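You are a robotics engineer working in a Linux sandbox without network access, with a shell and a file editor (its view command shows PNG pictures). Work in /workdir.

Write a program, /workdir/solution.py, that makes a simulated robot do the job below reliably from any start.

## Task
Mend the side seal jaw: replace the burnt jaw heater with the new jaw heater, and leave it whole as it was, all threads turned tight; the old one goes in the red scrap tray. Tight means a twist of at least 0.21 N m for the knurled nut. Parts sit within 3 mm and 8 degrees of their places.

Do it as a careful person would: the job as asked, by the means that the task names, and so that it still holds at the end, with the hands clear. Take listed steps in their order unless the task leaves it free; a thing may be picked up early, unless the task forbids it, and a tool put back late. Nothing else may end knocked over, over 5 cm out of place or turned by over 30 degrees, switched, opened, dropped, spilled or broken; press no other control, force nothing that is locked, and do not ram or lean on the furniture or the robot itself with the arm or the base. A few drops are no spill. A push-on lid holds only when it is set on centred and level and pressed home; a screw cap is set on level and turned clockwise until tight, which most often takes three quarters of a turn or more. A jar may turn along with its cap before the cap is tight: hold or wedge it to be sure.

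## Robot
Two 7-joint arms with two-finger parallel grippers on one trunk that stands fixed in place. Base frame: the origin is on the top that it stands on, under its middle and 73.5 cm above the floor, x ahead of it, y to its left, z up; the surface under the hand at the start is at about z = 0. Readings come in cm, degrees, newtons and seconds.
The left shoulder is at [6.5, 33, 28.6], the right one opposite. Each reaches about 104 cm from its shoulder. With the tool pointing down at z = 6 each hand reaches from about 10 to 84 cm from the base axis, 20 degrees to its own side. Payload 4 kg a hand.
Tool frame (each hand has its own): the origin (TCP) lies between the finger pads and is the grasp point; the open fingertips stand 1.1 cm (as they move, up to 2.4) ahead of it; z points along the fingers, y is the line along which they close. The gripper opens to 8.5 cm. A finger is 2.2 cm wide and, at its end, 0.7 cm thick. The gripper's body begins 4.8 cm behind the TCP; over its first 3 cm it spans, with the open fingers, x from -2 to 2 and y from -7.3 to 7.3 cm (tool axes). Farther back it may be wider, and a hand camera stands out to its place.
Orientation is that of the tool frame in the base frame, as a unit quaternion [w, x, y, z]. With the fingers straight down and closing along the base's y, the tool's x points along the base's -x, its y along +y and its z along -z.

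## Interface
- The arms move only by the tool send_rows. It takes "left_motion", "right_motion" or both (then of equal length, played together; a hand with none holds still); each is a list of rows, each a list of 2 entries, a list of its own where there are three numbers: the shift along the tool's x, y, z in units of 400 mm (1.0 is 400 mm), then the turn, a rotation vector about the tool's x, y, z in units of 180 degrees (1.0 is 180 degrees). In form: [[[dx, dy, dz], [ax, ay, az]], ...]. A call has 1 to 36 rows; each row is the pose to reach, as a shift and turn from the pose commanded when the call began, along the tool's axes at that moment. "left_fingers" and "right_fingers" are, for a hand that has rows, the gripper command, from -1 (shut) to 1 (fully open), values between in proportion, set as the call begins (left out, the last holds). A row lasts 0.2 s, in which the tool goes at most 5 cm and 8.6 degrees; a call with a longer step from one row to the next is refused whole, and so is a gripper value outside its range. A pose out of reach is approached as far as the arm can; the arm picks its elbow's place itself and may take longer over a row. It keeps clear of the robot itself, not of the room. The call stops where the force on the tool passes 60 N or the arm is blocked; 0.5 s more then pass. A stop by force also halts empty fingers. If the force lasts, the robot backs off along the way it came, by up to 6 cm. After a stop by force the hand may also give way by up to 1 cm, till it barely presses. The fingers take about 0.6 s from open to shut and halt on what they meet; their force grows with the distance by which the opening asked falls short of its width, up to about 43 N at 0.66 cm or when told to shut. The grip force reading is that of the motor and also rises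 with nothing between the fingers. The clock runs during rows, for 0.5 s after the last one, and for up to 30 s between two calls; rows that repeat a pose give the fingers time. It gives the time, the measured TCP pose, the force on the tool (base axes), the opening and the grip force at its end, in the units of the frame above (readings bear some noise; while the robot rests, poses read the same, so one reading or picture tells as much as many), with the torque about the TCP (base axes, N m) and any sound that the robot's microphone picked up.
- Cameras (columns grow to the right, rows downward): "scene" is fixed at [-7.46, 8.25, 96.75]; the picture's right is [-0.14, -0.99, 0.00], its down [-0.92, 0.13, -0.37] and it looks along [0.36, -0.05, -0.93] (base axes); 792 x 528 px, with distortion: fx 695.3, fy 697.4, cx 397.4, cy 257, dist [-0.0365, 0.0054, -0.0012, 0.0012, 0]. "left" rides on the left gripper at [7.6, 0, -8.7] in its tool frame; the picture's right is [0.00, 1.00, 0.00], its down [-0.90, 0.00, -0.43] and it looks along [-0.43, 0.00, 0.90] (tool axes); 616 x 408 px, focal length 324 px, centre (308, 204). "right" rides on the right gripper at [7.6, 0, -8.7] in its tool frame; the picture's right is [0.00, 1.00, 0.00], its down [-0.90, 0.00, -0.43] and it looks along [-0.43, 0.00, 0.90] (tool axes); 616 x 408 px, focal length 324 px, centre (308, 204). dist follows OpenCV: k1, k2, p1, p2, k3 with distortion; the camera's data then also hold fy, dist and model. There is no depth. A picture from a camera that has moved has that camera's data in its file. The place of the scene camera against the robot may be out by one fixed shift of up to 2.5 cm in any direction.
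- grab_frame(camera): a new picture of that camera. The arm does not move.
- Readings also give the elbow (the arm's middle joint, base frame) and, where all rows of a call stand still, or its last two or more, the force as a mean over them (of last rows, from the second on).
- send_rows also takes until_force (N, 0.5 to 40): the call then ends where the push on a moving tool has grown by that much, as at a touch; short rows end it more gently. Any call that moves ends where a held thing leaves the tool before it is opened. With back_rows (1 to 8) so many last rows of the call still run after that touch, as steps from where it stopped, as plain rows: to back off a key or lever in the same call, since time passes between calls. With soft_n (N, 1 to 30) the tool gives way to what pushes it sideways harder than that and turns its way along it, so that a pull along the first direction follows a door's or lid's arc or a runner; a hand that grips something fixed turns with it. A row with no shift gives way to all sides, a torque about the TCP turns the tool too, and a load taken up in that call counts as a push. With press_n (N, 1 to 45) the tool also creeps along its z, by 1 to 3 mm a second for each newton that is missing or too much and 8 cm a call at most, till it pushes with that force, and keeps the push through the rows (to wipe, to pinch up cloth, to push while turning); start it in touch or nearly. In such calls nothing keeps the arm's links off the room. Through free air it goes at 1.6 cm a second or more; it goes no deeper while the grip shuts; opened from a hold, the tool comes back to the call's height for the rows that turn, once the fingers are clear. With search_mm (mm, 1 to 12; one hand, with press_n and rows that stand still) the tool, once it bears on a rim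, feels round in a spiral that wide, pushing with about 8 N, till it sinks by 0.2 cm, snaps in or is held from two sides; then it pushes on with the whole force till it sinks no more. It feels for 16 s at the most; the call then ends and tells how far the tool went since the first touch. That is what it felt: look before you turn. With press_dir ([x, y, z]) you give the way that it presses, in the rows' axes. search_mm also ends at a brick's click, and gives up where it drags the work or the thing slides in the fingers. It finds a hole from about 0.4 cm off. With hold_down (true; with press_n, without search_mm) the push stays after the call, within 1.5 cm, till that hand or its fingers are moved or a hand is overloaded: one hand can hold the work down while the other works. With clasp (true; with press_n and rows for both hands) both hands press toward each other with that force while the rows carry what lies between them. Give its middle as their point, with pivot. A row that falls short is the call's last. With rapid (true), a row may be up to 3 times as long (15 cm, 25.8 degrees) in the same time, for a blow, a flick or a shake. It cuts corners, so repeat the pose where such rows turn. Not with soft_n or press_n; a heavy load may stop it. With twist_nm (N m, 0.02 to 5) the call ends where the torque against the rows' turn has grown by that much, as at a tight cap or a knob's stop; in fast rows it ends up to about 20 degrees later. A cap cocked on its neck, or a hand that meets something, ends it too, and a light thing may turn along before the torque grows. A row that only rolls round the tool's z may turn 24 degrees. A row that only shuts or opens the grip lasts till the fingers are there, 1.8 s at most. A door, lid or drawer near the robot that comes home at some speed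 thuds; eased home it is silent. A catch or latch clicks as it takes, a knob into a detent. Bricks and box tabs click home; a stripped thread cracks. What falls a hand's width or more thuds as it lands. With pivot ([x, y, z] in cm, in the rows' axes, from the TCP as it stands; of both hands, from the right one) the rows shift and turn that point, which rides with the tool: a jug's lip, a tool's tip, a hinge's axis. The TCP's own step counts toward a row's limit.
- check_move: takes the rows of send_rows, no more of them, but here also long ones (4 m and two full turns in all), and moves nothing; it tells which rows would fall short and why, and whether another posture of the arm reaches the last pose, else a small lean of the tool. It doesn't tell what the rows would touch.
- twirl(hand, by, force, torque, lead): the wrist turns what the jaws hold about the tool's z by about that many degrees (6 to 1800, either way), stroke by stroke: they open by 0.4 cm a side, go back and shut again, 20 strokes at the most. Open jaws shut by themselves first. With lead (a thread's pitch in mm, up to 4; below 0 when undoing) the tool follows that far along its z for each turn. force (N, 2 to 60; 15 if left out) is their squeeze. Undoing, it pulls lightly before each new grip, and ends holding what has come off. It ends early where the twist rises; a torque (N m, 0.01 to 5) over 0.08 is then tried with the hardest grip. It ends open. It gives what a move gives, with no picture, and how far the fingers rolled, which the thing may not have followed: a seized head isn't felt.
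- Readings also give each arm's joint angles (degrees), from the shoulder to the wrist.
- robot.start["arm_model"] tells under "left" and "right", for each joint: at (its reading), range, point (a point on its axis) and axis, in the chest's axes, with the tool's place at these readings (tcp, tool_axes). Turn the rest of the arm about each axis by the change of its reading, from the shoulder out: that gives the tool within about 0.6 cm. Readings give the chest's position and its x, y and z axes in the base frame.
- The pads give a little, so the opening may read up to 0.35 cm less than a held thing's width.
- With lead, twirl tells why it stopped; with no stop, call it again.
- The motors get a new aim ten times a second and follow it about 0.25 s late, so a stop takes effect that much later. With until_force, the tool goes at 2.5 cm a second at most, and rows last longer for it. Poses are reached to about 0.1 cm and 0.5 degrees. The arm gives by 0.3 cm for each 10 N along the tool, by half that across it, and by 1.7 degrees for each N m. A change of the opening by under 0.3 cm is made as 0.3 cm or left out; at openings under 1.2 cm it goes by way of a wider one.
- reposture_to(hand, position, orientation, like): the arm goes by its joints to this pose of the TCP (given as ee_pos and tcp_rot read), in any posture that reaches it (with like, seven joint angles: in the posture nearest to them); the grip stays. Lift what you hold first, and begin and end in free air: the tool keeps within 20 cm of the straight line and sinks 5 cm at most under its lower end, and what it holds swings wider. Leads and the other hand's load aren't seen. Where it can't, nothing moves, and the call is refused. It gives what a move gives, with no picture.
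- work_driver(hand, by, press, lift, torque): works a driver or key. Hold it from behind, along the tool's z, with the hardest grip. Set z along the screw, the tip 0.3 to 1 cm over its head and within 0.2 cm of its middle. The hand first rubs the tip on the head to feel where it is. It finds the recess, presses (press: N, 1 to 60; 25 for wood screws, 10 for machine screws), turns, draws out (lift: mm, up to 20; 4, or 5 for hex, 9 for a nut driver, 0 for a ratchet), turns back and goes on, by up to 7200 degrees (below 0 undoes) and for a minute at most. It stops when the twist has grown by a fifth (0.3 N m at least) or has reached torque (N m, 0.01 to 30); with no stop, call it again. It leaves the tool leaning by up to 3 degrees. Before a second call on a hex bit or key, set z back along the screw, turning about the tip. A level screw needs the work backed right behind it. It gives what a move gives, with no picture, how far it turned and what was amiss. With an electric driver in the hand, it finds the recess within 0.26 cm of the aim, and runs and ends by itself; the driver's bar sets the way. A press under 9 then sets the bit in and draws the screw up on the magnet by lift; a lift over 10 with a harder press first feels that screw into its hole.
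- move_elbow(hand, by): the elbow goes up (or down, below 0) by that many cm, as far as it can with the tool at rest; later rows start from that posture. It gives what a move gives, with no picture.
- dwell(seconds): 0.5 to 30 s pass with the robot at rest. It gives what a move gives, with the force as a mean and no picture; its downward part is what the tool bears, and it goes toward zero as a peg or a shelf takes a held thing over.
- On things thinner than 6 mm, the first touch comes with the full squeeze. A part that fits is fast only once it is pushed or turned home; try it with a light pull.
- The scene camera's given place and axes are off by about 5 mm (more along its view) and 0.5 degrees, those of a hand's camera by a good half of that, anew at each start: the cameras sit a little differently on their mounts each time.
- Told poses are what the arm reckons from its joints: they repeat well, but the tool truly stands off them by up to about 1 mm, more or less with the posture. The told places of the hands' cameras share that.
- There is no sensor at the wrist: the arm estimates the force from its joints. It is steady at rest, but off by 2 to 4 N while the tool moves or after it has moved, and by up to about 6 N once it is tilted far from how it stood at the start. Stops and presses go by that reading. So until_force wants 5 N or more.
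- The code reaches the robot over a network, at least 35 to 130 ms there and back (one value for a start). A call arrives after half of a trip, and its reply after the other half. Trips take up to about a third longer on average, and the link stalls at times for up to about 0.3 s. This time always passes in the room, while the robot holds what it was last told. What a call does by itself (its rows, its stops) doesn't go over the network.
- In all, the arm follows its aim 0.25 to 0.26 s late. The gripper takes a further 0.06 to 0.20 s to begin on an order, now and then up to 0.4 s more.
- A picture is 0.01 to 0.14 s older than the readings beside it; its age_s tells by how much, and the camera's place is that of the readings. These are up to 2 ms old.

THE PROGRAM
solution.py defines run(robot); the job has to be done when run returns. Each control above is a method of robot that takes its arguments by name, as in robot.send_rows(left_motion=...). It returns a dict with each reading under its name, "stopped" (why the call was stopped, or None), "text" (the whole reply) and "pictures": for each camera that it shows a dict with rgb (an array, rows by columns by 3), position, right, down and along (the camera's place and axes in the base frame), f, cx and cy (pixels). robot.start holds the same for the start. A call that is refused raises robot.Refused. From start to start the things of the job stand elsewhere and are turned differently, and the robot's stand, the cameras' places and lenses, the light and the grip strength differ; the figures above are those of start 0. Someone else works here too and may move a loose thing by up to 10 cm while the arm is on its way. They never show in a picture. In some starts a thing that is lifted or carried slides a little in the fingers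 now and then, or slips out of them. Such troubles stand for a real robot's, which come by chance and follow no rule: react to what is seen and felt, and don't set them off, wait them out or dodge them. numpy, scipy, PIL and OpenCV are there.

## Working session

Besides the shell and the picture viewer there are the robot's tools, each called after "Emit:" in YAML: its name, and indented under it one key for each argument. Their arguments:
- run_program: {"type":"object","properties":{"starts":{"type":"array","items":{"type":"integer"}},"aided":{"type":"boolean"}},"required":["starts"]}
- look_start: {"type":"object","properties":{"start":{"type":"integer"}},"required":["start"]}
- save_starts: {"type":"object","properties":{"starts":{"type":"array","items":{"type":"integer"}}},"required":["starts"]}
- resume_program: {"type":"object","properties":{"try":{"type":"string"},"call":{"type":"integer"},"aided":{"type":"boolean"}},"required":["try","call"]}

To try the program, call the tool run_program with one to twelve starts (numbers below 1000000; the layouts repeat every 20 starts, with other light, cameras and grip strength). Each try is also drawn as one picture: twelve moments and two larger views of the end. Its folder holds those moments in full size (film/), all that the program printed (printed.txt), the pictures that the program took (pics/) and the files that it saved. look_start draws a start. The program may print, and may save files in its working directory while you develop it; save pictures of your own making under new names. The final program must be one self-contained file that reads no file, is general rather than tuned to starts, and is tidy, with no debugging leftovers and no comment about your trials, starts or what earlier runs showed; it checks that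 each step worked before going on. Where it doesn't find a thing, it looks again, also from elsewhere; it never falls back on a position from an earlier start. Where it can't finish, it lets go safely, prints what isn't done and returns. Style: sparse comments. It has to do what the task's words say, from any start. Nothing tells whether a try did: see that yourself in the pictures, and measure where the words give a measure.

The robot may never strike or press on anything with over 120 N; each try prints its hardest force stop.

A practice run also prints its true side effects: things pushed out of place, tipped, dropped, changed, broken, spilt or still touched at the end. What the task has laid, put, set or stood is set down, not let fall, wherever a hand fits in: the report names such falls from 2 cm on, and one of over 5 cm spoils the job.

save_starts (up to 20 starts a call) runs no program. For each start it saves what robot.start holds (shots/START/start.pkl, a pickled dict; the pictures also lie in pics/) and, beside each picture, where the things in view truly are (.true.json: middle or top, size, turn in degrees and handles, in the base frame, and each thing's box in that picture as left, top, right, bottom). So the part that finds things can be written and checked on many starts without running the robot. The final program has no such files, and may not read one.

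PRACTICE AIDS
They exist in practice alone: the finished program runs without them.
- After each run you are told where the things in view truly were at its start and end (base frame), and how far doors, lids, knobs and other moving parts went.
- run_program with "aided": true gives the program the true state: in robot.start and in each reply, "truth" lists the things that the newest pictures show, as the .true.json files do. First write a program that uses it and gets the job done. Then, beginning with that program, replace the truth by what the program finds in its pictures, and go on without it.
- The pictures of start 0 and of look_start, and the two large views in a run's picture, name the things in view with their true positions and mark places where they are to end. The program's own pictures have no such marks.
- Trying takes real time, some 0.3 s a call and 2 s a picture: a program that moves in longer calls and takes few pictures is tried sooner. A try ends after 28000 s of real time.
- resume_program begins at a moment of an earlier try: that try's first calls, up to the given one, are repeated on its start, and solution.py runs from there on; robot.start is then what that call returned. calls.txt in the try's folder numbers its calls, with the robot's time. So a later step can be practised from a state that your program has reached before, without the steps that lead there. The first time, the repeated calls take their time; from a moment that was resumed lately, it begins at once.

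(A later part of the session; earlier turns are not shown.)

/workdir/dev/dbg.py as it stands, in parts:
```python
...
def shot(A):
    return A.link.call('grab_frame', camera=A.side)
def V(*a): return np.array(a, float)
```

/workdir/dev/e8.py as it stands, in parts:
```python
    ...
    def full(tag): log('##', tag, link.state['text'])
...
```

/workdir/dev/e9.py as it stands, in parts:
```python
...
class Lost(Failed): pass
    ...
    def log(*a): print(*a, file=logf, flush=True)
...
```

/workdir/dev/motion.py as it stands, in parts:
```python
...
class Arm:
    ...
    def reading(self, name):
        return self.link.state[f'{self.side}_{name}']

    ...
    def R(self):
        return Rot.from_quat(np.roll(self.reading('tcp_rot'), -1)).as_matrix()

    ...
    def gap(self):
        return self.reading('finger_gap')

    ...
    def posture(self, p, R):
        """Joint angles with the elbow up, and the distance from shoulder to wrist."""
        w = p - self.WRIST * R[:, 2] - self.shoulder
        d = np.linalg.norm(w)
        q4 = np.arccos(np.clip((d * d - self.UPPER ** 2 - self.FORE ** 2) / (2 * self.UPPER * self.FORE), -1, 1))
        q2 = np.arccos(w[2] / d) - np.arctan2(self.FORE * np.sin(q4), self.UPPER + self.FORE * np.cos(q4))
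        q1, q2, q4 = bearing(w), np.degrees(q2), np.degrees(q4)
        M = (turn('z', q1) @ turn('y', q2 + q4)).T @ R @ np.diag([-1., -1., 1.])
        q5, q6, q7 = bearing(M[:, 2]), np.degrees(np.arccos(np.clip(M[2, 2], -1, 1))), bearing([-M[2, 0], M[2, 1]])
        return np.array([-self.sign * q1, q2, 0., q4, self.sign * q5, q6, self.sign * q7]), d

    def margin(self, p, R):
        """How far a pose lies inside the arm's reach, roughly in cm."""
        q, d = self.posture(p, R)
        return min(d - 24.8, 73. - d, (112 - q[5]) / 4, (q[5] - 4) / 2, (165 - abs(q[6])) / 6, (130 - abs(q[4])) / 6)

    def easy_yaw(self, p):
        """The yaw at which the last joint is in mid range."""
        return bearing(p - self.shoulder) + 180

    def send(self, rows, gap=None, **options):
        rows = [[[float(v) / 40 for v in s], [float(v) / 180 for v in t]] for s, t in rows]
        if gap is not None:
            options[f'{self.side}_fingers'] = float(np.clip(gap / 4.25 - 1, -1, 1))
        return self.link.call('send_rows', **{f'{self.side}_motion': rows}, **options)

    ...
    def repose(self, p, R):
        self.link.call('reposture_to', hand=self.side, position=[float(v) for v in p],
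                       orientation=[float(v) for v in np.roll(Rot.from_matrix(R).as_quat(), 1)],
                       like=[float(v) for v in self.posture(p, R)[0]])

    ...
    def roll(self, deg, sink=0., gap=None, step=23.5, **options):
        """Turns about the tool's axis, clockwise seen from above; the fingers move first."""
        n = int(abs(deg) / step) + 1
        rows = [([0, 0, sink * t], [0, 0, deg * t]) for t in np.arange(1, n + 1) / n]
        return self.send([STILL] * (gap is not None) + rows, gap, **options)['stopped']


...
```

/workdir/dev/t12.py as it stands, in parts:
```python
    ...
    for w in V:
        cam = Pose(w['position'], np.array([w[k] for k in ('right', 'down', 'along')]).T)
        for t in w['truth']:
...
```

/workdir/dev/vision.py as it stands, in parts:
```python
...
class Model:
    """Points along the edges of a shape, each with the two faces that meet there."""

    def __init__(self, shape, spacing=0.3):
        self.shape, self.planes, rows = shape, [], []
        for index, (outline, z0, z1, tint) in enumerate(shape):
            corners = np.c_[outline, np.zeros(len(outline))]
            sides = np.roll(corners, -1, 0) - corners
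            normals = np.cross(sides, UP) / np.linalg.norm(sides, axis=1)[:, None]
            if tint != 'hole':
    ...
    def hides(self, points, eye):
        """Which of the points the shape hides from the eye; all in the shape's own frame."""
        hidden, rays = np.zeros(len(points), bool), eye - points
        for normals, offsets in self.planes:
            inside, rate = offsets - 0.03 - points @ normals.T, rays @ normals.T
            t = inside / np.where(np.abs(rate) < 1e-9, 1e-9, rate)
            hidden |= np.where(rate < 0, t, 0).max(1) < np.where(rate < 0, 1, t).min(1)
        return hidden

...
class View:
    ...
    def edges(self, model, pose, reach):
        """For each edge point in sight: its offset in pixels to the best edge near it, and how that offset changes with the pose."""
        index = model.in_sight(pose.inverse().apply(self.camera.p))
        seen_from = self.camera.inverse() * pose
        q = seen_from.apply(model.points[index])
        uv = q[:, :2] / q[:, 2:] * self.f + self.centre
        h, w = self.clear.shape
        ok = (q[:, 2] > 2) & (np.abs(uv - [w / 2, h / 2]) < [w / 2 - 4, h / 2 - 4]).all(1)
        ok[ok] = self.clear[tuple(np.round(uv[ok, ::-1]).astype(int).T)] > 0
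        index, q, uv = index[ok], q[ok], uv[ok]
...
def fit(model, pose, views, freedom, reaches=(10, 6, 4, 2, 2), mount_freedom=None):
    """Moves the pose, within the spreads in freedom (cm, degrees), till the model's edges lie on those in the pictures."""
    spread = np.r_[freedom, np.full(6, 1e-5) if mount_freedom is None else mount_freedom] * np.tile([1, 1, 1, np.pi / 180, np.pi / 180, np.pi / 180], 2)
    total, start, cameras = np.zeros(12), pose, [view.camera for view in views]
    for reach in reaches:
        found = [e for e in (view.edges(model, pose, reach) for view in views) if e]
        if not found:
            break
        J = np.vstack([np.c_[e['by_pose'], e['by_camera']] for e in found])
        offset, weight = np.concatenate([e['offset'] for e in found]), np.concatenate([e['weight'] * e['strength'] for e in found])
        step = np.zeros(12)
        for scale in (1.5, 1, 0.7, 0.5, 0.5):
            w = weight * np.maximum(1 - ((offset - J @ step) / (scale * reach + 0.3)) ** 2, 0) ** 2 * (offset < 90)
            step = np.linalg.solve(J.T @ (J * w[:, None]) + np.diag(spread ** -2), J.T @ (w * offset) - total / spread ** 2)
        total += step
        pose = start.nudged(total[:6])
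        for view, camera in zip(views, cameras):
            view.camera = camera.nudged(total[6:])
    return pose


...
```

View /workdir/pics/m1.png

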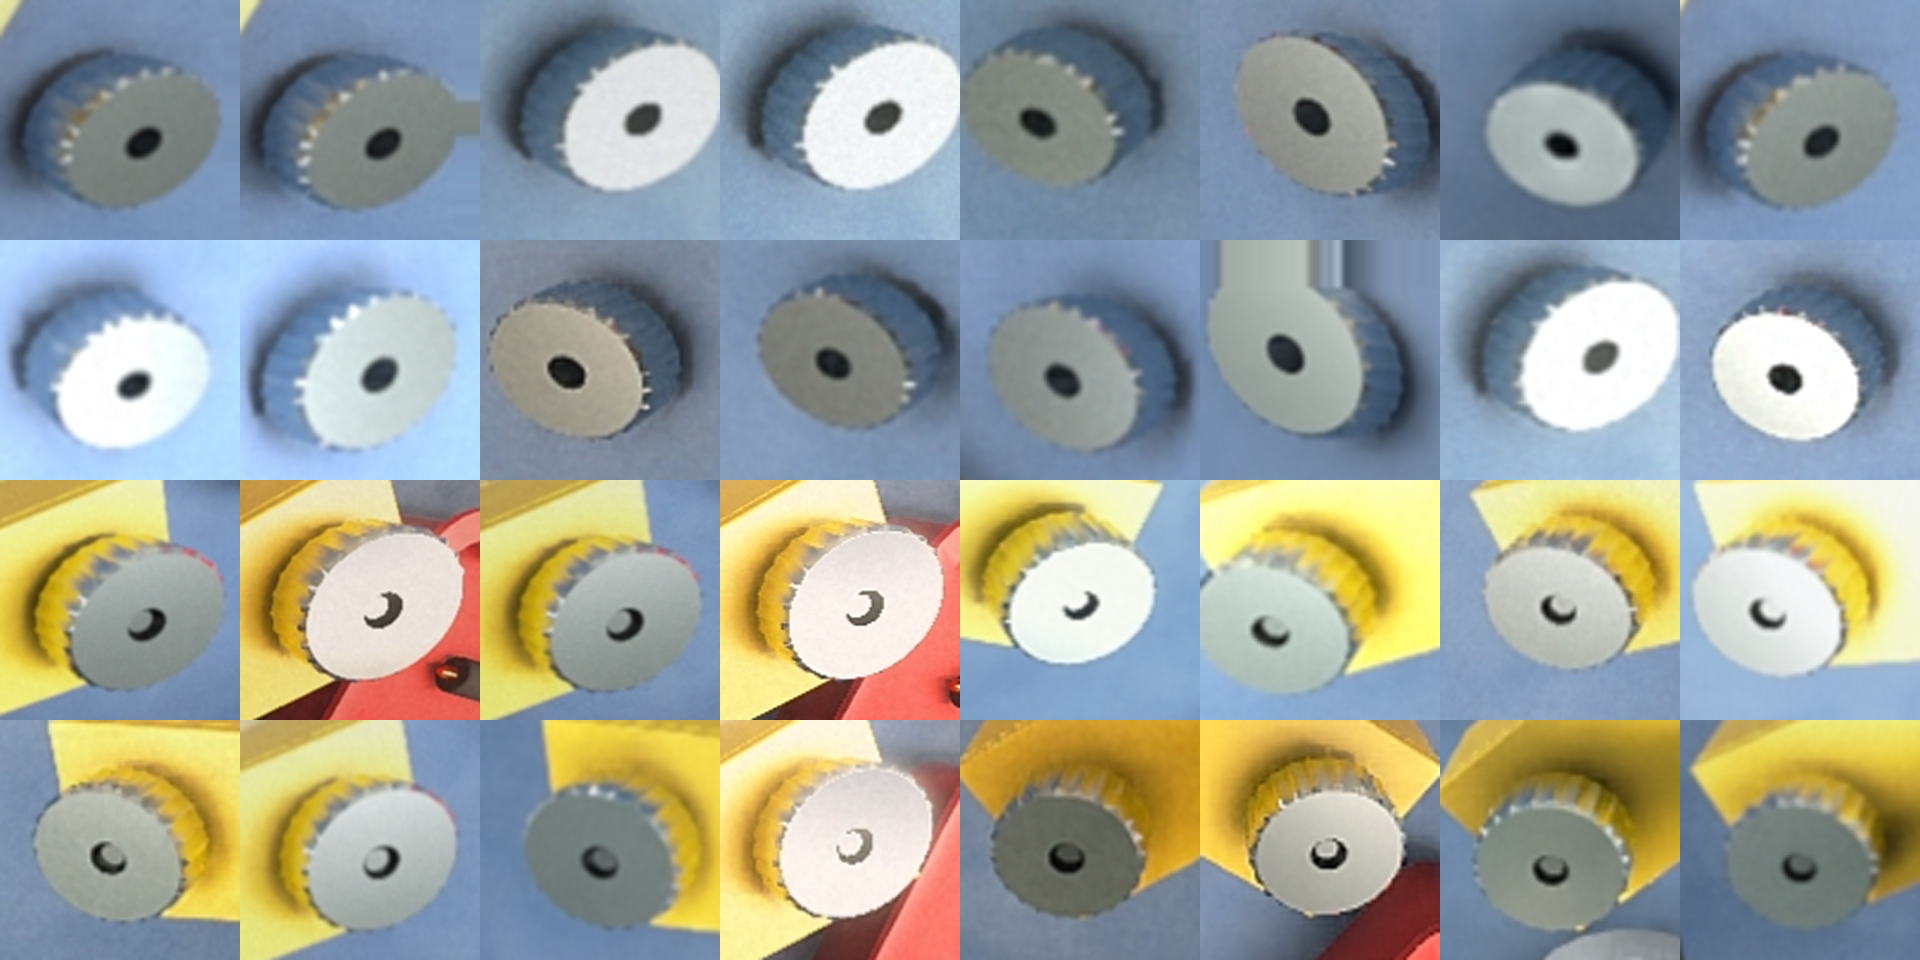

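```bash
mkdir -p /workdir/src; cd /workdir/src; cat > a_geometry.py <<'EOF'
"""Replaces the burnt heater of the side seal jaw.

Everything is found by fitting models of the parts to the hand cameras' pictures. Lengths are in cm, angles in degrees.
"""
import functools
import itertools

import cv2
import numpy as np
from scipy.ndimage import maximum_filter1d
from scipy.spatial.transform import Rotation as Rot

UP = np.array([0., 0., 1.])
STILL = [[0., 0., 0.], [0., 0., 0.]]


class Failed(Exception):
    """A step did not work; the step above it may try again."""


class GiveUp(Exception):
    """The job cannot be finished."""


# ---------------------------------------------------------------- geometry

def wrap(deg, period=360.):
    return (deg + period / 2) % period - period / 2


def ramp(x, a, b):
    return np.clip((x - a) / (b - a), 0, 1)


def turn(axis, deg):
    return Rot.from_euler(axis, deg, degrees=True).as_matrix()


def heading(deg):
    return np.array([np.cos(np.radians(deg)), np.sin(np.radians(deg)), 0.])


def bearing(v):
    return float(np.degrees(np.arctan2(v[1], v[0])))


def at_height(p, z):
    return np.array([p[0], p[1], z], float)


def apart(a, b):
    """Distance in plan."""
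    return np.linalg.norm((np.asarray(a) - b)[..., :2], axis=-1)


def disc(centre, radius, step):
    k = np.arange(-radius, radius + step / 2, step)
    grid = np.stack(np.meshgrid(k, k, [0.]), -1).reshape(-1, 3)
    return at_height(centre, 0) + grid[apart(grid, 0) <= radius]


class Pose:
    def __init__(self, p=(0, 0, 0), R=np.eye(3)):
        self.p, self.R = np.array(p, float), np.array(R, float)

    def __mul__(self, other):
        return Pose(self.p + self.R @ other.p, self.R @ other.R)

    def inverse(self):
        return Pose(-self.R.T @ self.p, self.R.T)

    def apply(self, points):
        return points @ self.R.T + self.p

    def nudged(self, d):
        """Shifted and turned (in radians) along its own axes."""
        return self * Pose(d[:3], Rot.from_rotvec(d[3:]).as_matrix())

    def raised(self, z):
        return Pose(self.p + z * UP, self.R)

    def angle_to(self, other):
        return float(np.degrees(Rot.from_matrix(self.R.T @ other.R).magnitude()))


def flat(p, yaw):
    return Pose(p, turn('z', yaw))


def down(p, yaw, pitch=0.):
    """A tool pose: fingers down, camera looking toward yaw; a positive pitch swings the fingers that way."""
    return Pose(p, turn('z', yaw) @ turn('y', 180 - pitch))


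def yaw_pitch(tool):
    yaw = bearing(tool.R[:, 1]) - 90
    return yaw, float(np.degrees(np.arctan2(tool.R[:, 2] @ heading(yaw), -tool.R[2, 2])))


EOF
cat > b_shapes.py <<'EOF'
# ---------------------------------------------------------------- shapes: lists of upright convex prisms (outline, bottom, top, tint)

def block(length, width, z0, z1, tint=None, x=0., y=0.):
    return [(np.array([[1, 1], [-1, 1], [-1, -1], [1, -1]]) * [length / 2, width / 2] + [x, y], z0, z1, tint)]


def rod(diameter, z0, z1, tint=None, x=0.):
    a = np.linspace(0, 2 * np.pi, 28, endpoint=False)
    return [(np.stack([np.cos(a), np.sin(a)], 1) * diameter / 2 + [x, 0], z0, z1, tint)]


def rounded(length, width, z0, z1, tint, radius):
    a = np.radians([90 * k + d for k in range(4) for d in (0, 30, 60, 90)])
    centres = np.repeat(block(length - 2 * radius, width - 2 * radius, z0, z1)[0][0], 4, axis=0)
    return [(centres + radius * np.stack([np.cos(a), np.sin(a)], 1), z0, z1, tint)]


def holes(diameter, z0, z1, xs=(0,)):
    """The two mouths of holes that run from z0 up to z1."""
    return [prism for x in xs for prism in rod(diameter, z1, z1 + 0.005, 'hole', x) + rod(diameter, z0, z0 - 0.005, 'hole', x)]


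def moved(shape, x, z):
    return [(outline + [x, 0], z0 + z, z1 + z, tint) for outline, z0, z1, tint in shape]


def corners(prism):
    outline, z0, z1, _ = prism
    return np.vstack([np.c_[outline, np.full(len(outline), z)] for z in (z0, z1)])


def heater_shape(shaft, head):
    return rod(1.2, -4.3, 1.8, shaft) + rod(1.59, 1.8, 3.64, head) + rod(0.39, 3.64, 4.33, shaft)


STUD, BORE, SOCKET = 4.59, 2.1, -6.75
NUT = rod(2.7, -0.4, 0.8, 'steel') + rod(1.6, -0.8, -0.4, 'steel') + holes(0.66, -0.8, 0.8)
BAR = block(11.36, 2.8, -0.8, 0.8, 'brown') + holes(0.73, -0.8, 0.8, (STUD, -STUD)) + holes(0.84, -0.8, 0.8, (BORE, -BORE))
GUARD = (block(12.4, 4.2, 1.14, 1.4, 'yellow') + holes(0.8, 1.14, 1.4, (STUD, -STUD))
         + block(12.4, 0.26, -1.4, 1.14, 'yellow', y=1.97) + block(12.4, 0.26, -1.4, 1.14, 'yellow', y=-1.97))
JAW = (block(15.86, 9.8, 0, 1.2, 'white') + block(11.2, 3.55, 1.2, 9, 'yellow') + rod(1.17, 9, 10.88, 'green')
       + [prism for x in (STUD, -STUD) for prism in rod(1.37, 9, 10.95, 'steel', x) + rod(0.54, 10.95, 14.3, 'steel', x)])
HOLDER = block(18, 5, 0, 3.3, 'white') + holes(1.35, 0, 3.3, (SOCKET, 2.25, 6.75)) + holes(0.75, 0, 3.3, (-2.25,))
TRAY = rounded(18.1, 12.6, 4.6, 5, 'red', 1.8) + rounded(16.2, 10.7, 5, 5.005, 'hole', 1) + rounded(17, 11.5, 0, 4.6, 'red', 1.3)
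TRAY_WALLS = block(17, 11.5, 0, 0.4) + [prism for s in (1, -1) for prism in block(18.1, 1.5, 0, 5, y=5.55 * s) + block(1.5, 12.6, 0, 5, x=8.3 * s)]


def finger_reach(gap):
    return float(np.interp(gap, [2.8, 4.2, 6.4, 8.5], [2.38, 2.22, 1.8, 1.1]))


def hand_outline(gap):
    """What the hand covers in its own camera's picture."""
    tip, shape = finger_reach(gap), block(4, 15, -7, -5.3)
    for s in (1, -1):
        shape += block(2.3, 1.4, -6, tip + 0.1, y=s * (gap / 2 + 0.65)) + block(3, 2, -6, tip - 3.3, y=s * (gap / 2 + 1.1))
        shape += block(2.6, 6, -6, tip - 4, y=s * (gap / 2 + 3.3))
    return shape


def hand_points(gap):
    """Points all over the fingers, the gripper, its camera and the wrist, in the tool frame."""
    tip, side = finger_reach(gap), gap / 2
    boxes = [(-1.1, 1.1, side, side + 0.75, tip - 3.7, tip), (-1.1, 1.1, -side - 0.75, -side, tip - 3.7, tip),
             (-1.8, 1.8, -side - 3, side + 3, -4.8, tip - 3.7), (-2, 2, -7.3, 7.3, -10, -4.8),
             (4, 10.2, -2.6, 2.6, -12.5, -7.4), (-4, 4, -4, 4, -15, -7.8), (-4.7, 4.7, -4.7, 4.7, -34, -15)]
    grids = [np.meshgrid(*[np.linspace(a, b, int((b - a) / 2) + 2) for a, b in np.reshape(box, (3, 2))]) for box in boxes]
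    return np.vstack([np.stack(grid, -1).reshape(-1, 3) for grid in grids])


class Model:
    """Points along the edges of a shape, each with the two faces that meet there."""

    def __init__(self, shape):
        self.shape, self.planes, rows = shape, [], []
        for index, (outline, z0, z1, tint) in enumerate(shape):
            feet = np.c_[outline, np.zeros(len(outline))]
            sides = np.roll(feet, -1, 0) - feet
            normals = np.cross(sides, UP) / np.linalg.norm(sides, axis=1)[:, None]
            if tint != 'hole':
                self.planes.append((np.vstack([normals, UP, -UP]), np.r_[(normals * feet).sum(1), z1, -z0]))
            for k, (foot, side, normal) in enumerate(zip(feet, sides, normals)):
                if tint == 'hole':
                    edges = [(foot + z1 * UP, side, *[np.sign(z1 - z0) * UP] * 2)]
                else:
                    edges = [(foot + z1 * UP, side, normal, UP), (foot + z0 * UP, side, normal, -UP),
                             (foot + z0 * UP, (z1 - z0) * UP, normal, normals[k - 1])]
                for start, span, a, b in edges:
                    length = np.linalg.norm(span)
                    n = int(length / 0.3 + 0.987)
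                    along = (np.arange(n)[:, None] + 0.5) / n
                    rows.append(np.c_[start + along * span, np.tile(np.r_[span / length, a, b, length / n, index], (n, 1))])
        rows = np.vstack(rows)
        p, a, b = rows[:, :3], rows[:, 6:9] * 0.02, rows[:, 9:12] * 0.02
        flush = (self.contains(p + a - b) | self.contains(p - a + b)) & ~self.contains(p + a + b) & ((a * b).sum(1) < 1e-4)
        rows = rows[~flush]
        self.points, self.tangents, self.faces = rows[:, :3], rows[:, 3:6], (rows[:, 6:9], rows[:, 9:12])
        self.length, self.owner = rows[:, 12], rows[:, 13].astype(int)
        self.tints = np.array([prism[3] for prism in shape])[self.owner]
        self.crease = ((self.faces[0] * self.faces[1]).sum(1) < 0.7) | (self.tints == 'hole')

    def contains(self, points):
        return np.any([(points @ normals.T < offsets).all(1) for normals, offsets in self.planes], 0)

    def hides(self, points, eye):
        """Which of the points the shape hides from the eye; all in the shape's own frame."""
        hidden, rays = np.zeros(len(points), bool), eye - points
        for normals, offsets in self.planes:
            inside, rate = offsets - 0.03 - points @ normals.T, rays @ normals.T
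            t = inside / np.where(np.abs(rate) < 1e-9, 1e-9, rate)
            hidden |= np.where(rate < 0, t, 0).max(1) < np.where(rate < 0, 1, t).min(1)
        return hidden

    def in_sight(self, eye):
        a, b = (((eye - self.points) * face).sum(1) > 0 for face in self.faces)
        index = np.flatnonzero((a ^ b) | (a & b & self.crease))
        return index[~self.hides(self.points[index], eye)]

    def probes(self, eye, depth, count=120):
        """Pairs of points just inside and outside the edges that may form the outline, and their tints."""
        index = np.union1d(self.in_sight(eye), np.flatnonzero(self.crease))
        index = index[self.tints[index] != 'hole']
        length = np.cumsum(self.length[index])
        index = index[np.searchsorted(length, (np.arange(count) + 0.5) / count * length[-1])]
        out = self.faces[0][index] + self.faces[1][index]
        out *= depth / np.linalg.norm(out, axis=1)[:, None]
        return self.points[index] - out, self.points[index] + out, self.tints[index]


EOF
cat > c_vision.py <<'EOF'
# ---------------------------------------------------------------- vision

def sample(image, uv, border=0.):
    if uv.shape[1] > 30000:
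        return np.hstack([sample(image, part, border) for part in np.array_split(uv, 2, axis=1)])
    return cv2.remap(image, uv.astype(np.float32), None, cv2.INTER_LINEAR, borderMode=cv2.BORDER_CONSTANT, borderValue=border)


def grown(mask, by):
    return cv2.dilate(mask, cv2.getStructuringElement(cv2.MORPH_ELLIPSE, (2 * by + 1, 2 * by + 1)))


class View:
    """A picture from a hand camera, sorted into colours, with the hand masked out."""

    def __init__(self, picture, tool, gap, mount):
        rgb = np.ascontiguousarray(picture['rgb'])
        self.f, self.centre = picture['f'], np.array([picture['cx'], picture['cy']]) - 0.5
        if picture.get('dist') is not None:
            ideal = np.array([[self.f, 0, self.centre[0]], [0, self.f, self.centre[1]], [0, 0, 1]])
            real = ideal.copy()
            real[1, 1] = picture.get('fy', self.f)
            rgb = cv2.undistort(rgb, real, np.array(picture['dist']), None, ideal)
        self.rgb = cv2.GaussianBlur(rgb.astype(np.float32), (0, 0), 0.8)
        self.slopes = [cv2.Sobel(self.rgb, -1, dx, 1 - dx, scale=1 / 8) for dx in (1, 0)]
        self.told = Pose(picture['position'], np.array([picture[k] for k in ('right', 'down', 'along')]).T)
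        self.camera = self.told * mount
        self.clear = 1 - self.outline(hand_outline(gap), tool)
        self.sort_colours()

    def sort_colours(self):
        r, g, b = np.moveaxis(self.rgb, 2, 0)
        self.light = light = r + g + b + 20
        red, blue = (r - g) / light, (b - g) / light
        bluish = (blue - red > 0.04) & (blue > 0.015) & (self.clear > 0)
        usual = [np.median(c[bluish]) for c in (blue - red, blue, light)] if bluish.any() else (0.1, 0.06, 400)
        table = ramp(np.minimum((blue - red) / usual[0], blue / usual[1]), 0.3, 0.6)
        around = cv2.blur(light * table, (41, 41)) / (cv2.blur(table, (41, 41)) + 1e-3)
        self.thing = thing = 1 - table * ramp(np.abs(np.log((np.abs(around) + 30) / (light + 30))), 0.4, 0.2)
        tints = dict(yellow=ramp(-blue - 0.5 * red, 0, 0.05) * ramp(red, -0.08, -0.03), red=ramp(red, 0.12, 0.22),
                     brown=ramp(red + 0.6 * blue, 0.02, 0.05) * ramp(red, 0.3, 0.2), green=ramp(-red, 0.08, 0.15) * thing)
        tints['steel'] = thing * (1 - np.max(list(tints.values()), 0))
        tints['white'] = tints['steel'] * ramp(light / usual[2], 0.8, 1.2)
        tints['dark'] = thing * ramp(light / usual[2], 0.8, 0.5) * (1 - tints['red'])
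        self.tints = {name: ((tint + thing) / 2).astype(np.float32) for name, tint in tints.items()}

    def pixels(self, points):
        q = self.camera.inverse().apply(points)
        return q[..., :2] / np.maximum(q[..., 2:], 0.5) * self.f + self.centre

    def outline(self, shape, pose):
        mask = np.zeros(self.rgb.shape[:2], np.uint8)
        for prism in shape:
            cv2.fillConvexPoly(mask, cv2.convexHull(np.round(self.pixels(pose.apply(corners(prism)))).astype(np.int32)), 1)
        return mask

    def hide(self, shape, pose):
        self.clear &= 1 - grown(self.outline(shape, pose), 2)

    def edges(self, model, pose, reach):
        """For each edge point in sight: its offset in pixels to the best edge near it, and how that offset changes with the pose."""
        index = model.in_sight(pose.inverse().apply(self.camera.p))
        seen_from = self.camera.inverse() * pose
        q = seen_from.apply(model.points[index])
        uv = q[:, :2] / np.maximum(q[:, 2:], 0.5) * self.f + self.centre
        h, w = self.clear.shape
        ok = (q[:, 2] > 2) & (np.abs(uv - [w / 2, h / 2]) < [w / 2 - 4, h / 2 - 4]).all(1)
        ok[ok] = self.clear[tuple(np.round(uv[ok, ::-1]).astype(int).T)] > 0
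        index, q, uv = index[ok], q[ok], uv[ok]
        if len(index) == 0:
            return None
        t = model.tangents[index] @ seen_from.R.T
        t = t[:, :2] - q[:, :2] / q[:, 2:] * t[:, 2:]
        size = np.linalg.norm(t, axis=1)
        t /= size[:, None] + 1e-9
        n = t[:, ::-1] * [1, -1]
        steps = np.arange(-reach - 1, reach + 1.1, 0.5)
        gx, gy = (sample(g, uv[:, None] + steps[:, None] * n[:, None]) for g in self.slopes)
        across, along = (np.linalg.norm(gx * d[:, None, None, 0] + gy * d[:, None, None, 1], axis=2) for d in (n, t))
        middle = across[:, 1:-1]
        peak = (middle >= across[:, :-2]) & (middle > across[:, 2:]) & (middle > 2 * along[:, 1:-1]) & (middle > 4)
        worth = peak * np.minimum(middle, 25) ** 0.5 * np.exp(-0.7 * (steps[1:-1] / reach) ** 2)
        k, rows = worth.argmax(1) + 1, np.arange(len(index))
        a, b, c = (across[rows, k + j] for j in (-1, 0, 1))
        offset = np.where(worth.max(1) > 0, steps[k] + 0.25 * (a - c) / np.minimum(a - 2 * b + c, -1e-6), 99.)
        pull = np.c_[n, -(n * q[:, :2]).sum(1) / q[:, 2]] * self.f / q[:, 2:]
        local = pull @ seen_from.R
        weight = np.minimum(model.length[index] * size * self.f / q[:, 2], 6) / 6
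        return dict(index=index, offset=offset, weight=weight, trust=weight * np.minimum(b / 15, 1),
                    uv=uv,  #dbg
                    change=np.c_[local, np.cross(model.points[index], local), -pull, -np.cross(q, pull)])

    def support(self, model, pose, owners=None):
        """The share of the model's edges in sight that have an edge on them in the picture."""
        found = self.edges(model, pose, 1.5)
        if found is None:
            return 0.
        weight = found['weight'] if owners is None else found['weight'] * np.isin(model.owner[found['index']], owners)
        return float((weight * (np.abs(found['offset']) < 1.2)).sum() / (weight.sum() + 2))

    def contrast(self, model, pose):
        """How much better the model's colours fit inside its silhouette than around it."""
        whole = self.outline(model.shape, pose)
        seen, ring = (whole & self.clear) > 0, (grown(whole, 4) > grown(whole, 1)) & (self.clear > 0)
        inside, around = np.zeros(seen.sum()), np.zeros(ring.sum())
        for tint in {prism[3] for prism in model.shape} - {'hole'}:
            part = self.outline([prism for prism in model.shape if prism[3] == tint], pose)
            inside = np.maximum(inside, part[seen] * self.tints[tint][seen])
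            around = np.maximum(around, grown(part, 4)[ring] * self.tints[tint][ring])
        return float(inside.sum() / (len(inside) + 10) - around.sum() / (len(around) + 10))

    def sweep(self, model, rest, places, yaws, step, count=3):
        """The poses, among the rest pose at all places and yaws, whose outline best fits the colours."""
        if len(places):
            places = places[sample(self.thing * self.clear, self.pixels(places + rest.p)[None])[0] > 0.4]
        if len(places) == 0:
            return []
        inner, outer, tints = model.probes(rest.inverse().apply(100 * UP), 0.9 * step + 0.1)
        scores = np.zeros((len(yaws), len(places)))
        for tint in set(tints):
            image = np.where(self.clear, self.tints[tint], np.nan).astype(np.float32)
            for row, yaw in zip(scores, yaws):
                pose = flat([0, 0, 0], yaw) * rest
                a, b = (sample(image, self.pixels(places[:, None] + pose.apply(p[tints == tint])), np.nan) for p in (inner, outer))
                row += np.nansum(a - b, axis=1)
        found = []
        for _ in range(count):
            j, k = np.unravel_index(scores.argmax(), scores.shape)
            if scores[j, k] > 3:
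                found.append(flat(places[k], yaws[j]) * rest)
            scores[np.ix_(np.abs(wrap(yaws - yaws[j])) < 25, apart(places, places[k]) < 3 * step)] = 0
        return found


def fit(model, pose, views, freedom, reaches=(10, 6, 4, 2, 2), axes=np.eye(3), mount_freedom=(1e-5,) * 6):
    """Moves the pose, and perhaps the camera on its mount, till the model's edges lie on those in the pictures.

    A freedom gives the expected spread of the shifts along and the turns about the axes.
    """
    spread = np.r_[freedom, mount_freedom] * np.tile([1, 1, 1, np.pi / 180, np.pi / 180, np.pi / 180], 2)
    basis = np.eye(12)
    basis[:3, :3] = basis[3:6, 3:6] = axes.T @ pose.R
    prior = basis.T @ np.diag(spread ** -2) @ basis
    total, start, cameras = np.zeros(12), pose, [view.camera for view in views]
    for reach in reaches:
        found = [e for e in (view.edges(model, pose, reach) for view in views) if e]
        if not found:
            break
        J, offset, trust = (np.concatenate([e[key] for e in found]) for key in ('change', 'offset', 'trust'))
        step = np.zeros(12)
        for scale in (1.5, 1, 0.7, 0.5, 0.5):
            w = trust * np.maximum(1 - ((offset - J @ step) / (scale * reach + 0.3)) ** 2, 0) ** 2 * (offset < 90)
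            step = np.linalg.solve(J.T @ (J * w[:, None]) + prior, J.T @ (w * offset) - prior @ total)
        total += step
        pose = start.nudged(total[:6])
        for view, camera in zip(views, cameras):
            view.camera = camera.nudged(total[6:])
    return pose


def rating(model, pose, views):
    return float(np.mean([0.65 * view.support(model, pose) + 0.35 * view.contrast(model, pose) for view in views]))


def best_fit(model, guesses, views, freedom, jump=0., **options):
    """The best of the fits from all guesses, tried again from a jump away; with its rating."""
    best = (None, -1.)
    for _ in range(3):
        before = best[1]
        for guess in guesses:
            pose = fit(model, guess, views, freedom, **options)
            best = max(best, (pose, rating(model, pose, views)), key=lambda found: found[1])
        if not jump or best[1] < max(before + 0.03, 0.2):
            break
        yaw = bearing(best[0].R[:, 0])
        guesses = [Pose(best[0].p + jump * heading(yaw + d), best[0].R) for d in (0, 90, 180, 270)]
    return best


ON_TABLE = (1, 1, 0.001, 0.01, 0.01, 5)
ANYHOW = (1, 1, 0.7, 6, 6, 6)


EOF
cat > d_robot.py <<'EOF'
# ---------------------------------------------------------------- the robot

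class Link:
    """Passes calls on to the robot, keeps the newest readings and limits how long the job may go on."""

    def __init__(self, robot):
        self.robot, self.state, self.calls = robot, dict(robot.start), 0
        self.max_clock, self.max_calls = self.state['clock'] + 3000., 2500

    def call(self, name, **args):
        self.calls += 1
        if self.calls > self.max_calls or self.state['clock'] > self.max_clock:
            raise GiveUp('it is taking too long')
        try:
            reply = getattr(self.robot, name)(**args)
        except self.robot.Refused as why:
            raise Failed(f'refused: {why}') from None
        self.state.update(reply)
        trace(self, name, args, reply)  #dbg
        return reply


class Arm:
    UPPER, FORE, WRIST = 42.08, 31.43, 30.95

    def __init__(self, link, side):
        self.link, self.side, self.mount = link, side, Pose()
        self.sign = 1 if side == 'left' else -1
        self.shoulder = np.array([6., 33. * self.sign, 28.6])

    def reading(self, name):
        return self.link.state[f'{self.side}_{name}']

    @property
    def pose(self):
        return Pose(self.reading('ee_pos'), Rot.from_quat(np.roll(self.reading('tcp_rot'), -1)).as_matrix())

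    @property
    def gap(self):
        return self.reading('finger_gap')

    def posture(self, tool):
        """Joint angles with the elbow up, and the distance from shoulder to wrist."""
        w = tool.p - self.WRIST * tool.R[:, 2] - self.shoulder
        d = np.linalg.norm(w)
        q4 = np.arccos(np.clip((d * d - self.UPPER ** 2 - self.FORE ** 2) / (2 * self.UPPER * self.FORE), -1, 1))
        q2 = np.arccos(w[2] / d) - np.arctan2(self.FORE * np.sin(q4), self.UPPER + self.FORE * np.cos(q4))
        q1, q2, q4 = bearing(w), np.degrees(q2), np.degrees(q4)
        M = (turn('z', q1) @ turn('y', q2 + q4)).T @ tool.R @ np.diag([-1., -1., 1.])
        q5, q6, q7 = bearing(M[:, 2]), np.degrees(np.arccos(np.clip(M[2, 2], -1, 1))), bearing([-M[2, 0], M[2, 1]])
        return np.array([-self.sign * q1, q2, 0., q4, self.sign * q5, q6, self.sign * q7]), d

    def margin(self, tool):
        """How far a pose lies inside the arm's reach, roughly in cm."""
        q, d = self.posture(tool)
        return min(d - 24.8, 73. - d, (112 - q[5]) / 4, (q[5] - 4) / 2, (165 - abs(q[6])) / 6, (130 - abs(q[4])) / 6)

    def easy_yaw(self, p):
        """The yaw at which the last joint is in mid range."""
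        return bearing(p - self.shoulder) + 180

    def view(self):
        picture = self.link.call('grab_frame', camera=self.side)['pictures'][self.side]
        return View(picture, self.pose, self.gap, self.mount)

    def send(self, rows, gap=None, **options):
        """Plays rows of shifts and turns; returns why it stopped, if it did."""
        rows = [[[float(v) / 40 for v in shift], [float(v) / 180 for v in twist]] for shift, twist in rows]
        if gap is not None:
            options[f'{self.side}_fingers'] = float(np.clip(gap / 4.25 - 1, -1, 1))
        return self.link.call('send_rows', **{f'{self.side}_motion': rows}, **options)['stopped']

    def follow(self, poses, step=3., gap=None, **options):
        """Goes through the poses along straight lines."""
        rows = []
        for a, b in zip([self.pose] + poses, poses):
            twist = Rot.from_matrix(a.R.T @ b.R).as_rotvec()
            n = int(max(np.linalg.norm(b.p - a.p) / step, a.angle_to(b) / 7.8)) + 1
            rows += [a.nudged(np.r_[a.R.T @ (b.p - a.p), twist] * t) for t in np.arange(1, n + 1) / n]
        for k in range(0, len(rows), 36):
            steps = [self.pose.inverse() * row for row in rows[k:k + 36]]
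            stop = self.send([(s.p, Rot.from_matrix(s.R).as_rotvec(degrees=True)) for s in steps], gap, **options)
            if stop:
                return stop
        return None

    def route(self, goal):
        """Poses from here to the goal that keep off the shoulder and turn the way that the last joint allows."""
        ends = (self.pose, goal)
        (yaw0, pitch0), (yaw1, pitch1) = map(yaw_pitch, ends)
        a, b = wrap(yaw0 - self.easy_yaw(ends[0].p)), wrap(yaw1 - self.easy_yaw(goal.p))
        swing = abs(wrap(self.easy_yaw(goal.p) - self.easy_yaw(ends[0].p)))
        n = int(max(apart(goal.p, ends[0].p) / 2.8, np.hypot(abs(b - a) + swing, pitch1 - pitch0) / 7.5)) + 1
        nearest, poses = min(28, *(apart(end.p, self.shoulder) for end in ends)), []
        for t in np.arange(n + 1) / n:
            p = ends[0].p + (goal.p - ends[0].p) * t
            p = p + heading(bearing(p - self.shoulder)) * max(0, nearest - apart(p, self.shoulder))
            poses.append(down(p, self.easy_yaw(p) + a + (b - a) * t, pitch0 + (pitch1 - pitch0) * t))
        return poses

    def repose(self, tool):
        self.link.call('reposture_to', hand=self.side, position=[float(v) for v in tool.p],
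                       orientation=[float(v) for v in np.roll(Rot.from_matrix(tool.R).as_quat(), 1)],
                       like=[float(v) for v in self.posture(tool)[0]])

    def fingers(self, gap):
        return self.send([STILL], gap)

    def roll(self, deg, sink=0., gap=None):
        """Turns about the tool's axis, clockwise seen from above; the fingers move first."""
        n = int(abs(deg) / 23.5) + 1
        return self.send([STILL] + [([0, 0, sink * t], [0, 0, deg * t]) for t in np.arange(1, n + 1) / n], gap)


EOF
grep -h -A1 "^twirl" /workdir/runs/011_*/log.txt | cut -c1-250 | sed 's/\[[^]]*\]//g' | head -40; ls /workdir/runs/011_start10; cat /workdir/runs/011_start10/printed.txt | tail -30 | cut -c1-300
```

```text
twirl c 334 t 580.7  F  g 4.28 J  the twist at the wrist rose to the torque asked for 
  rolled 68.0 3
--
twirl c 400 t 719.0  F  g 4.28 J  the twist at the wrist rose to the torque asked for 
  rolled 67.0 3
--
twirl c 341 t 658.5  F  g 4.16 J  the twist at the wrist rose to the torque asked for 
  rolled 37.0 2
--
twirl c 405 t 806.7  F  g 4.16 J  the twist at the wrist rose to the torque asked for 
  rolled 41.0 2
--
twirl c 336 t 636.0  F  g 4.29 J   
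  rolled 140.0 2
twirl c 340 t 654.6  F  g 4.24 J  the twist at the wrist rose to the torque asked for 
  rolled 1.0 2
--
twirl c 403 t 808.8  F  g 4.16 J  the twist at the wrist rose to the torque asked for 
  rolled 41.0 2
--
twirl c 354 t 645.0  F  g 4.17 J  the twist at the wrist rose to the torque asked for 
  rolled 31.0 2
--
twirl c 420 t 803.7  F  g 4.17 J  the twist at the wrist rose to the torque asked for 
  rolled 48.0 2
--
twirl c 344 t 636.6  F  g 4.28 J  the twist at the wrist rose to the torque asked for 
  rolled 67.0 3
--
twirl c 409 t 786.1  F  g 4.24 J  the twist at the wrist rose to the torque asked for 
  rolled 41.0 2
--
twirl c 347 t 639.3  F  g 4.16 J  the twist at the wrist rose to the torque asked for 
  rolled 48.0 2
--
twirl c 408 t 784.2  F  g 4.25 J  the twist at the wrist rose to the torque asked for 
  rolled 67.0 3
--
twirl c 347 t 609.7  F  g 4.16 J  the twist at the wrist rose to the torque asked for 
  rolled 21.0 2
calls.txt
film
film.png
log.txt
pics
printed.txt
solution.py
views.json
insert heater [-0.  -0.2] search left -0.03 shift [-0.08  0.14]
insert terminal bar [0.05 0.02] straight left 0.03 shift [0.06 0.05]
insert heat guard [-0.17 -0.18] search left -0.44 shift [-0.17 -0.07]
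insert knurled nut [ 0.2  -0.07] search left 0.04 shift [ 0.02 -0.02]
tight 0 the twist at the wrist rose to the torque asked for
insert knurled nut [0.14 0.06] straight left -0.03 shift [0.07 0.02]
tight 0 the twist at the wrist rose to the torque asked for
DONE
```

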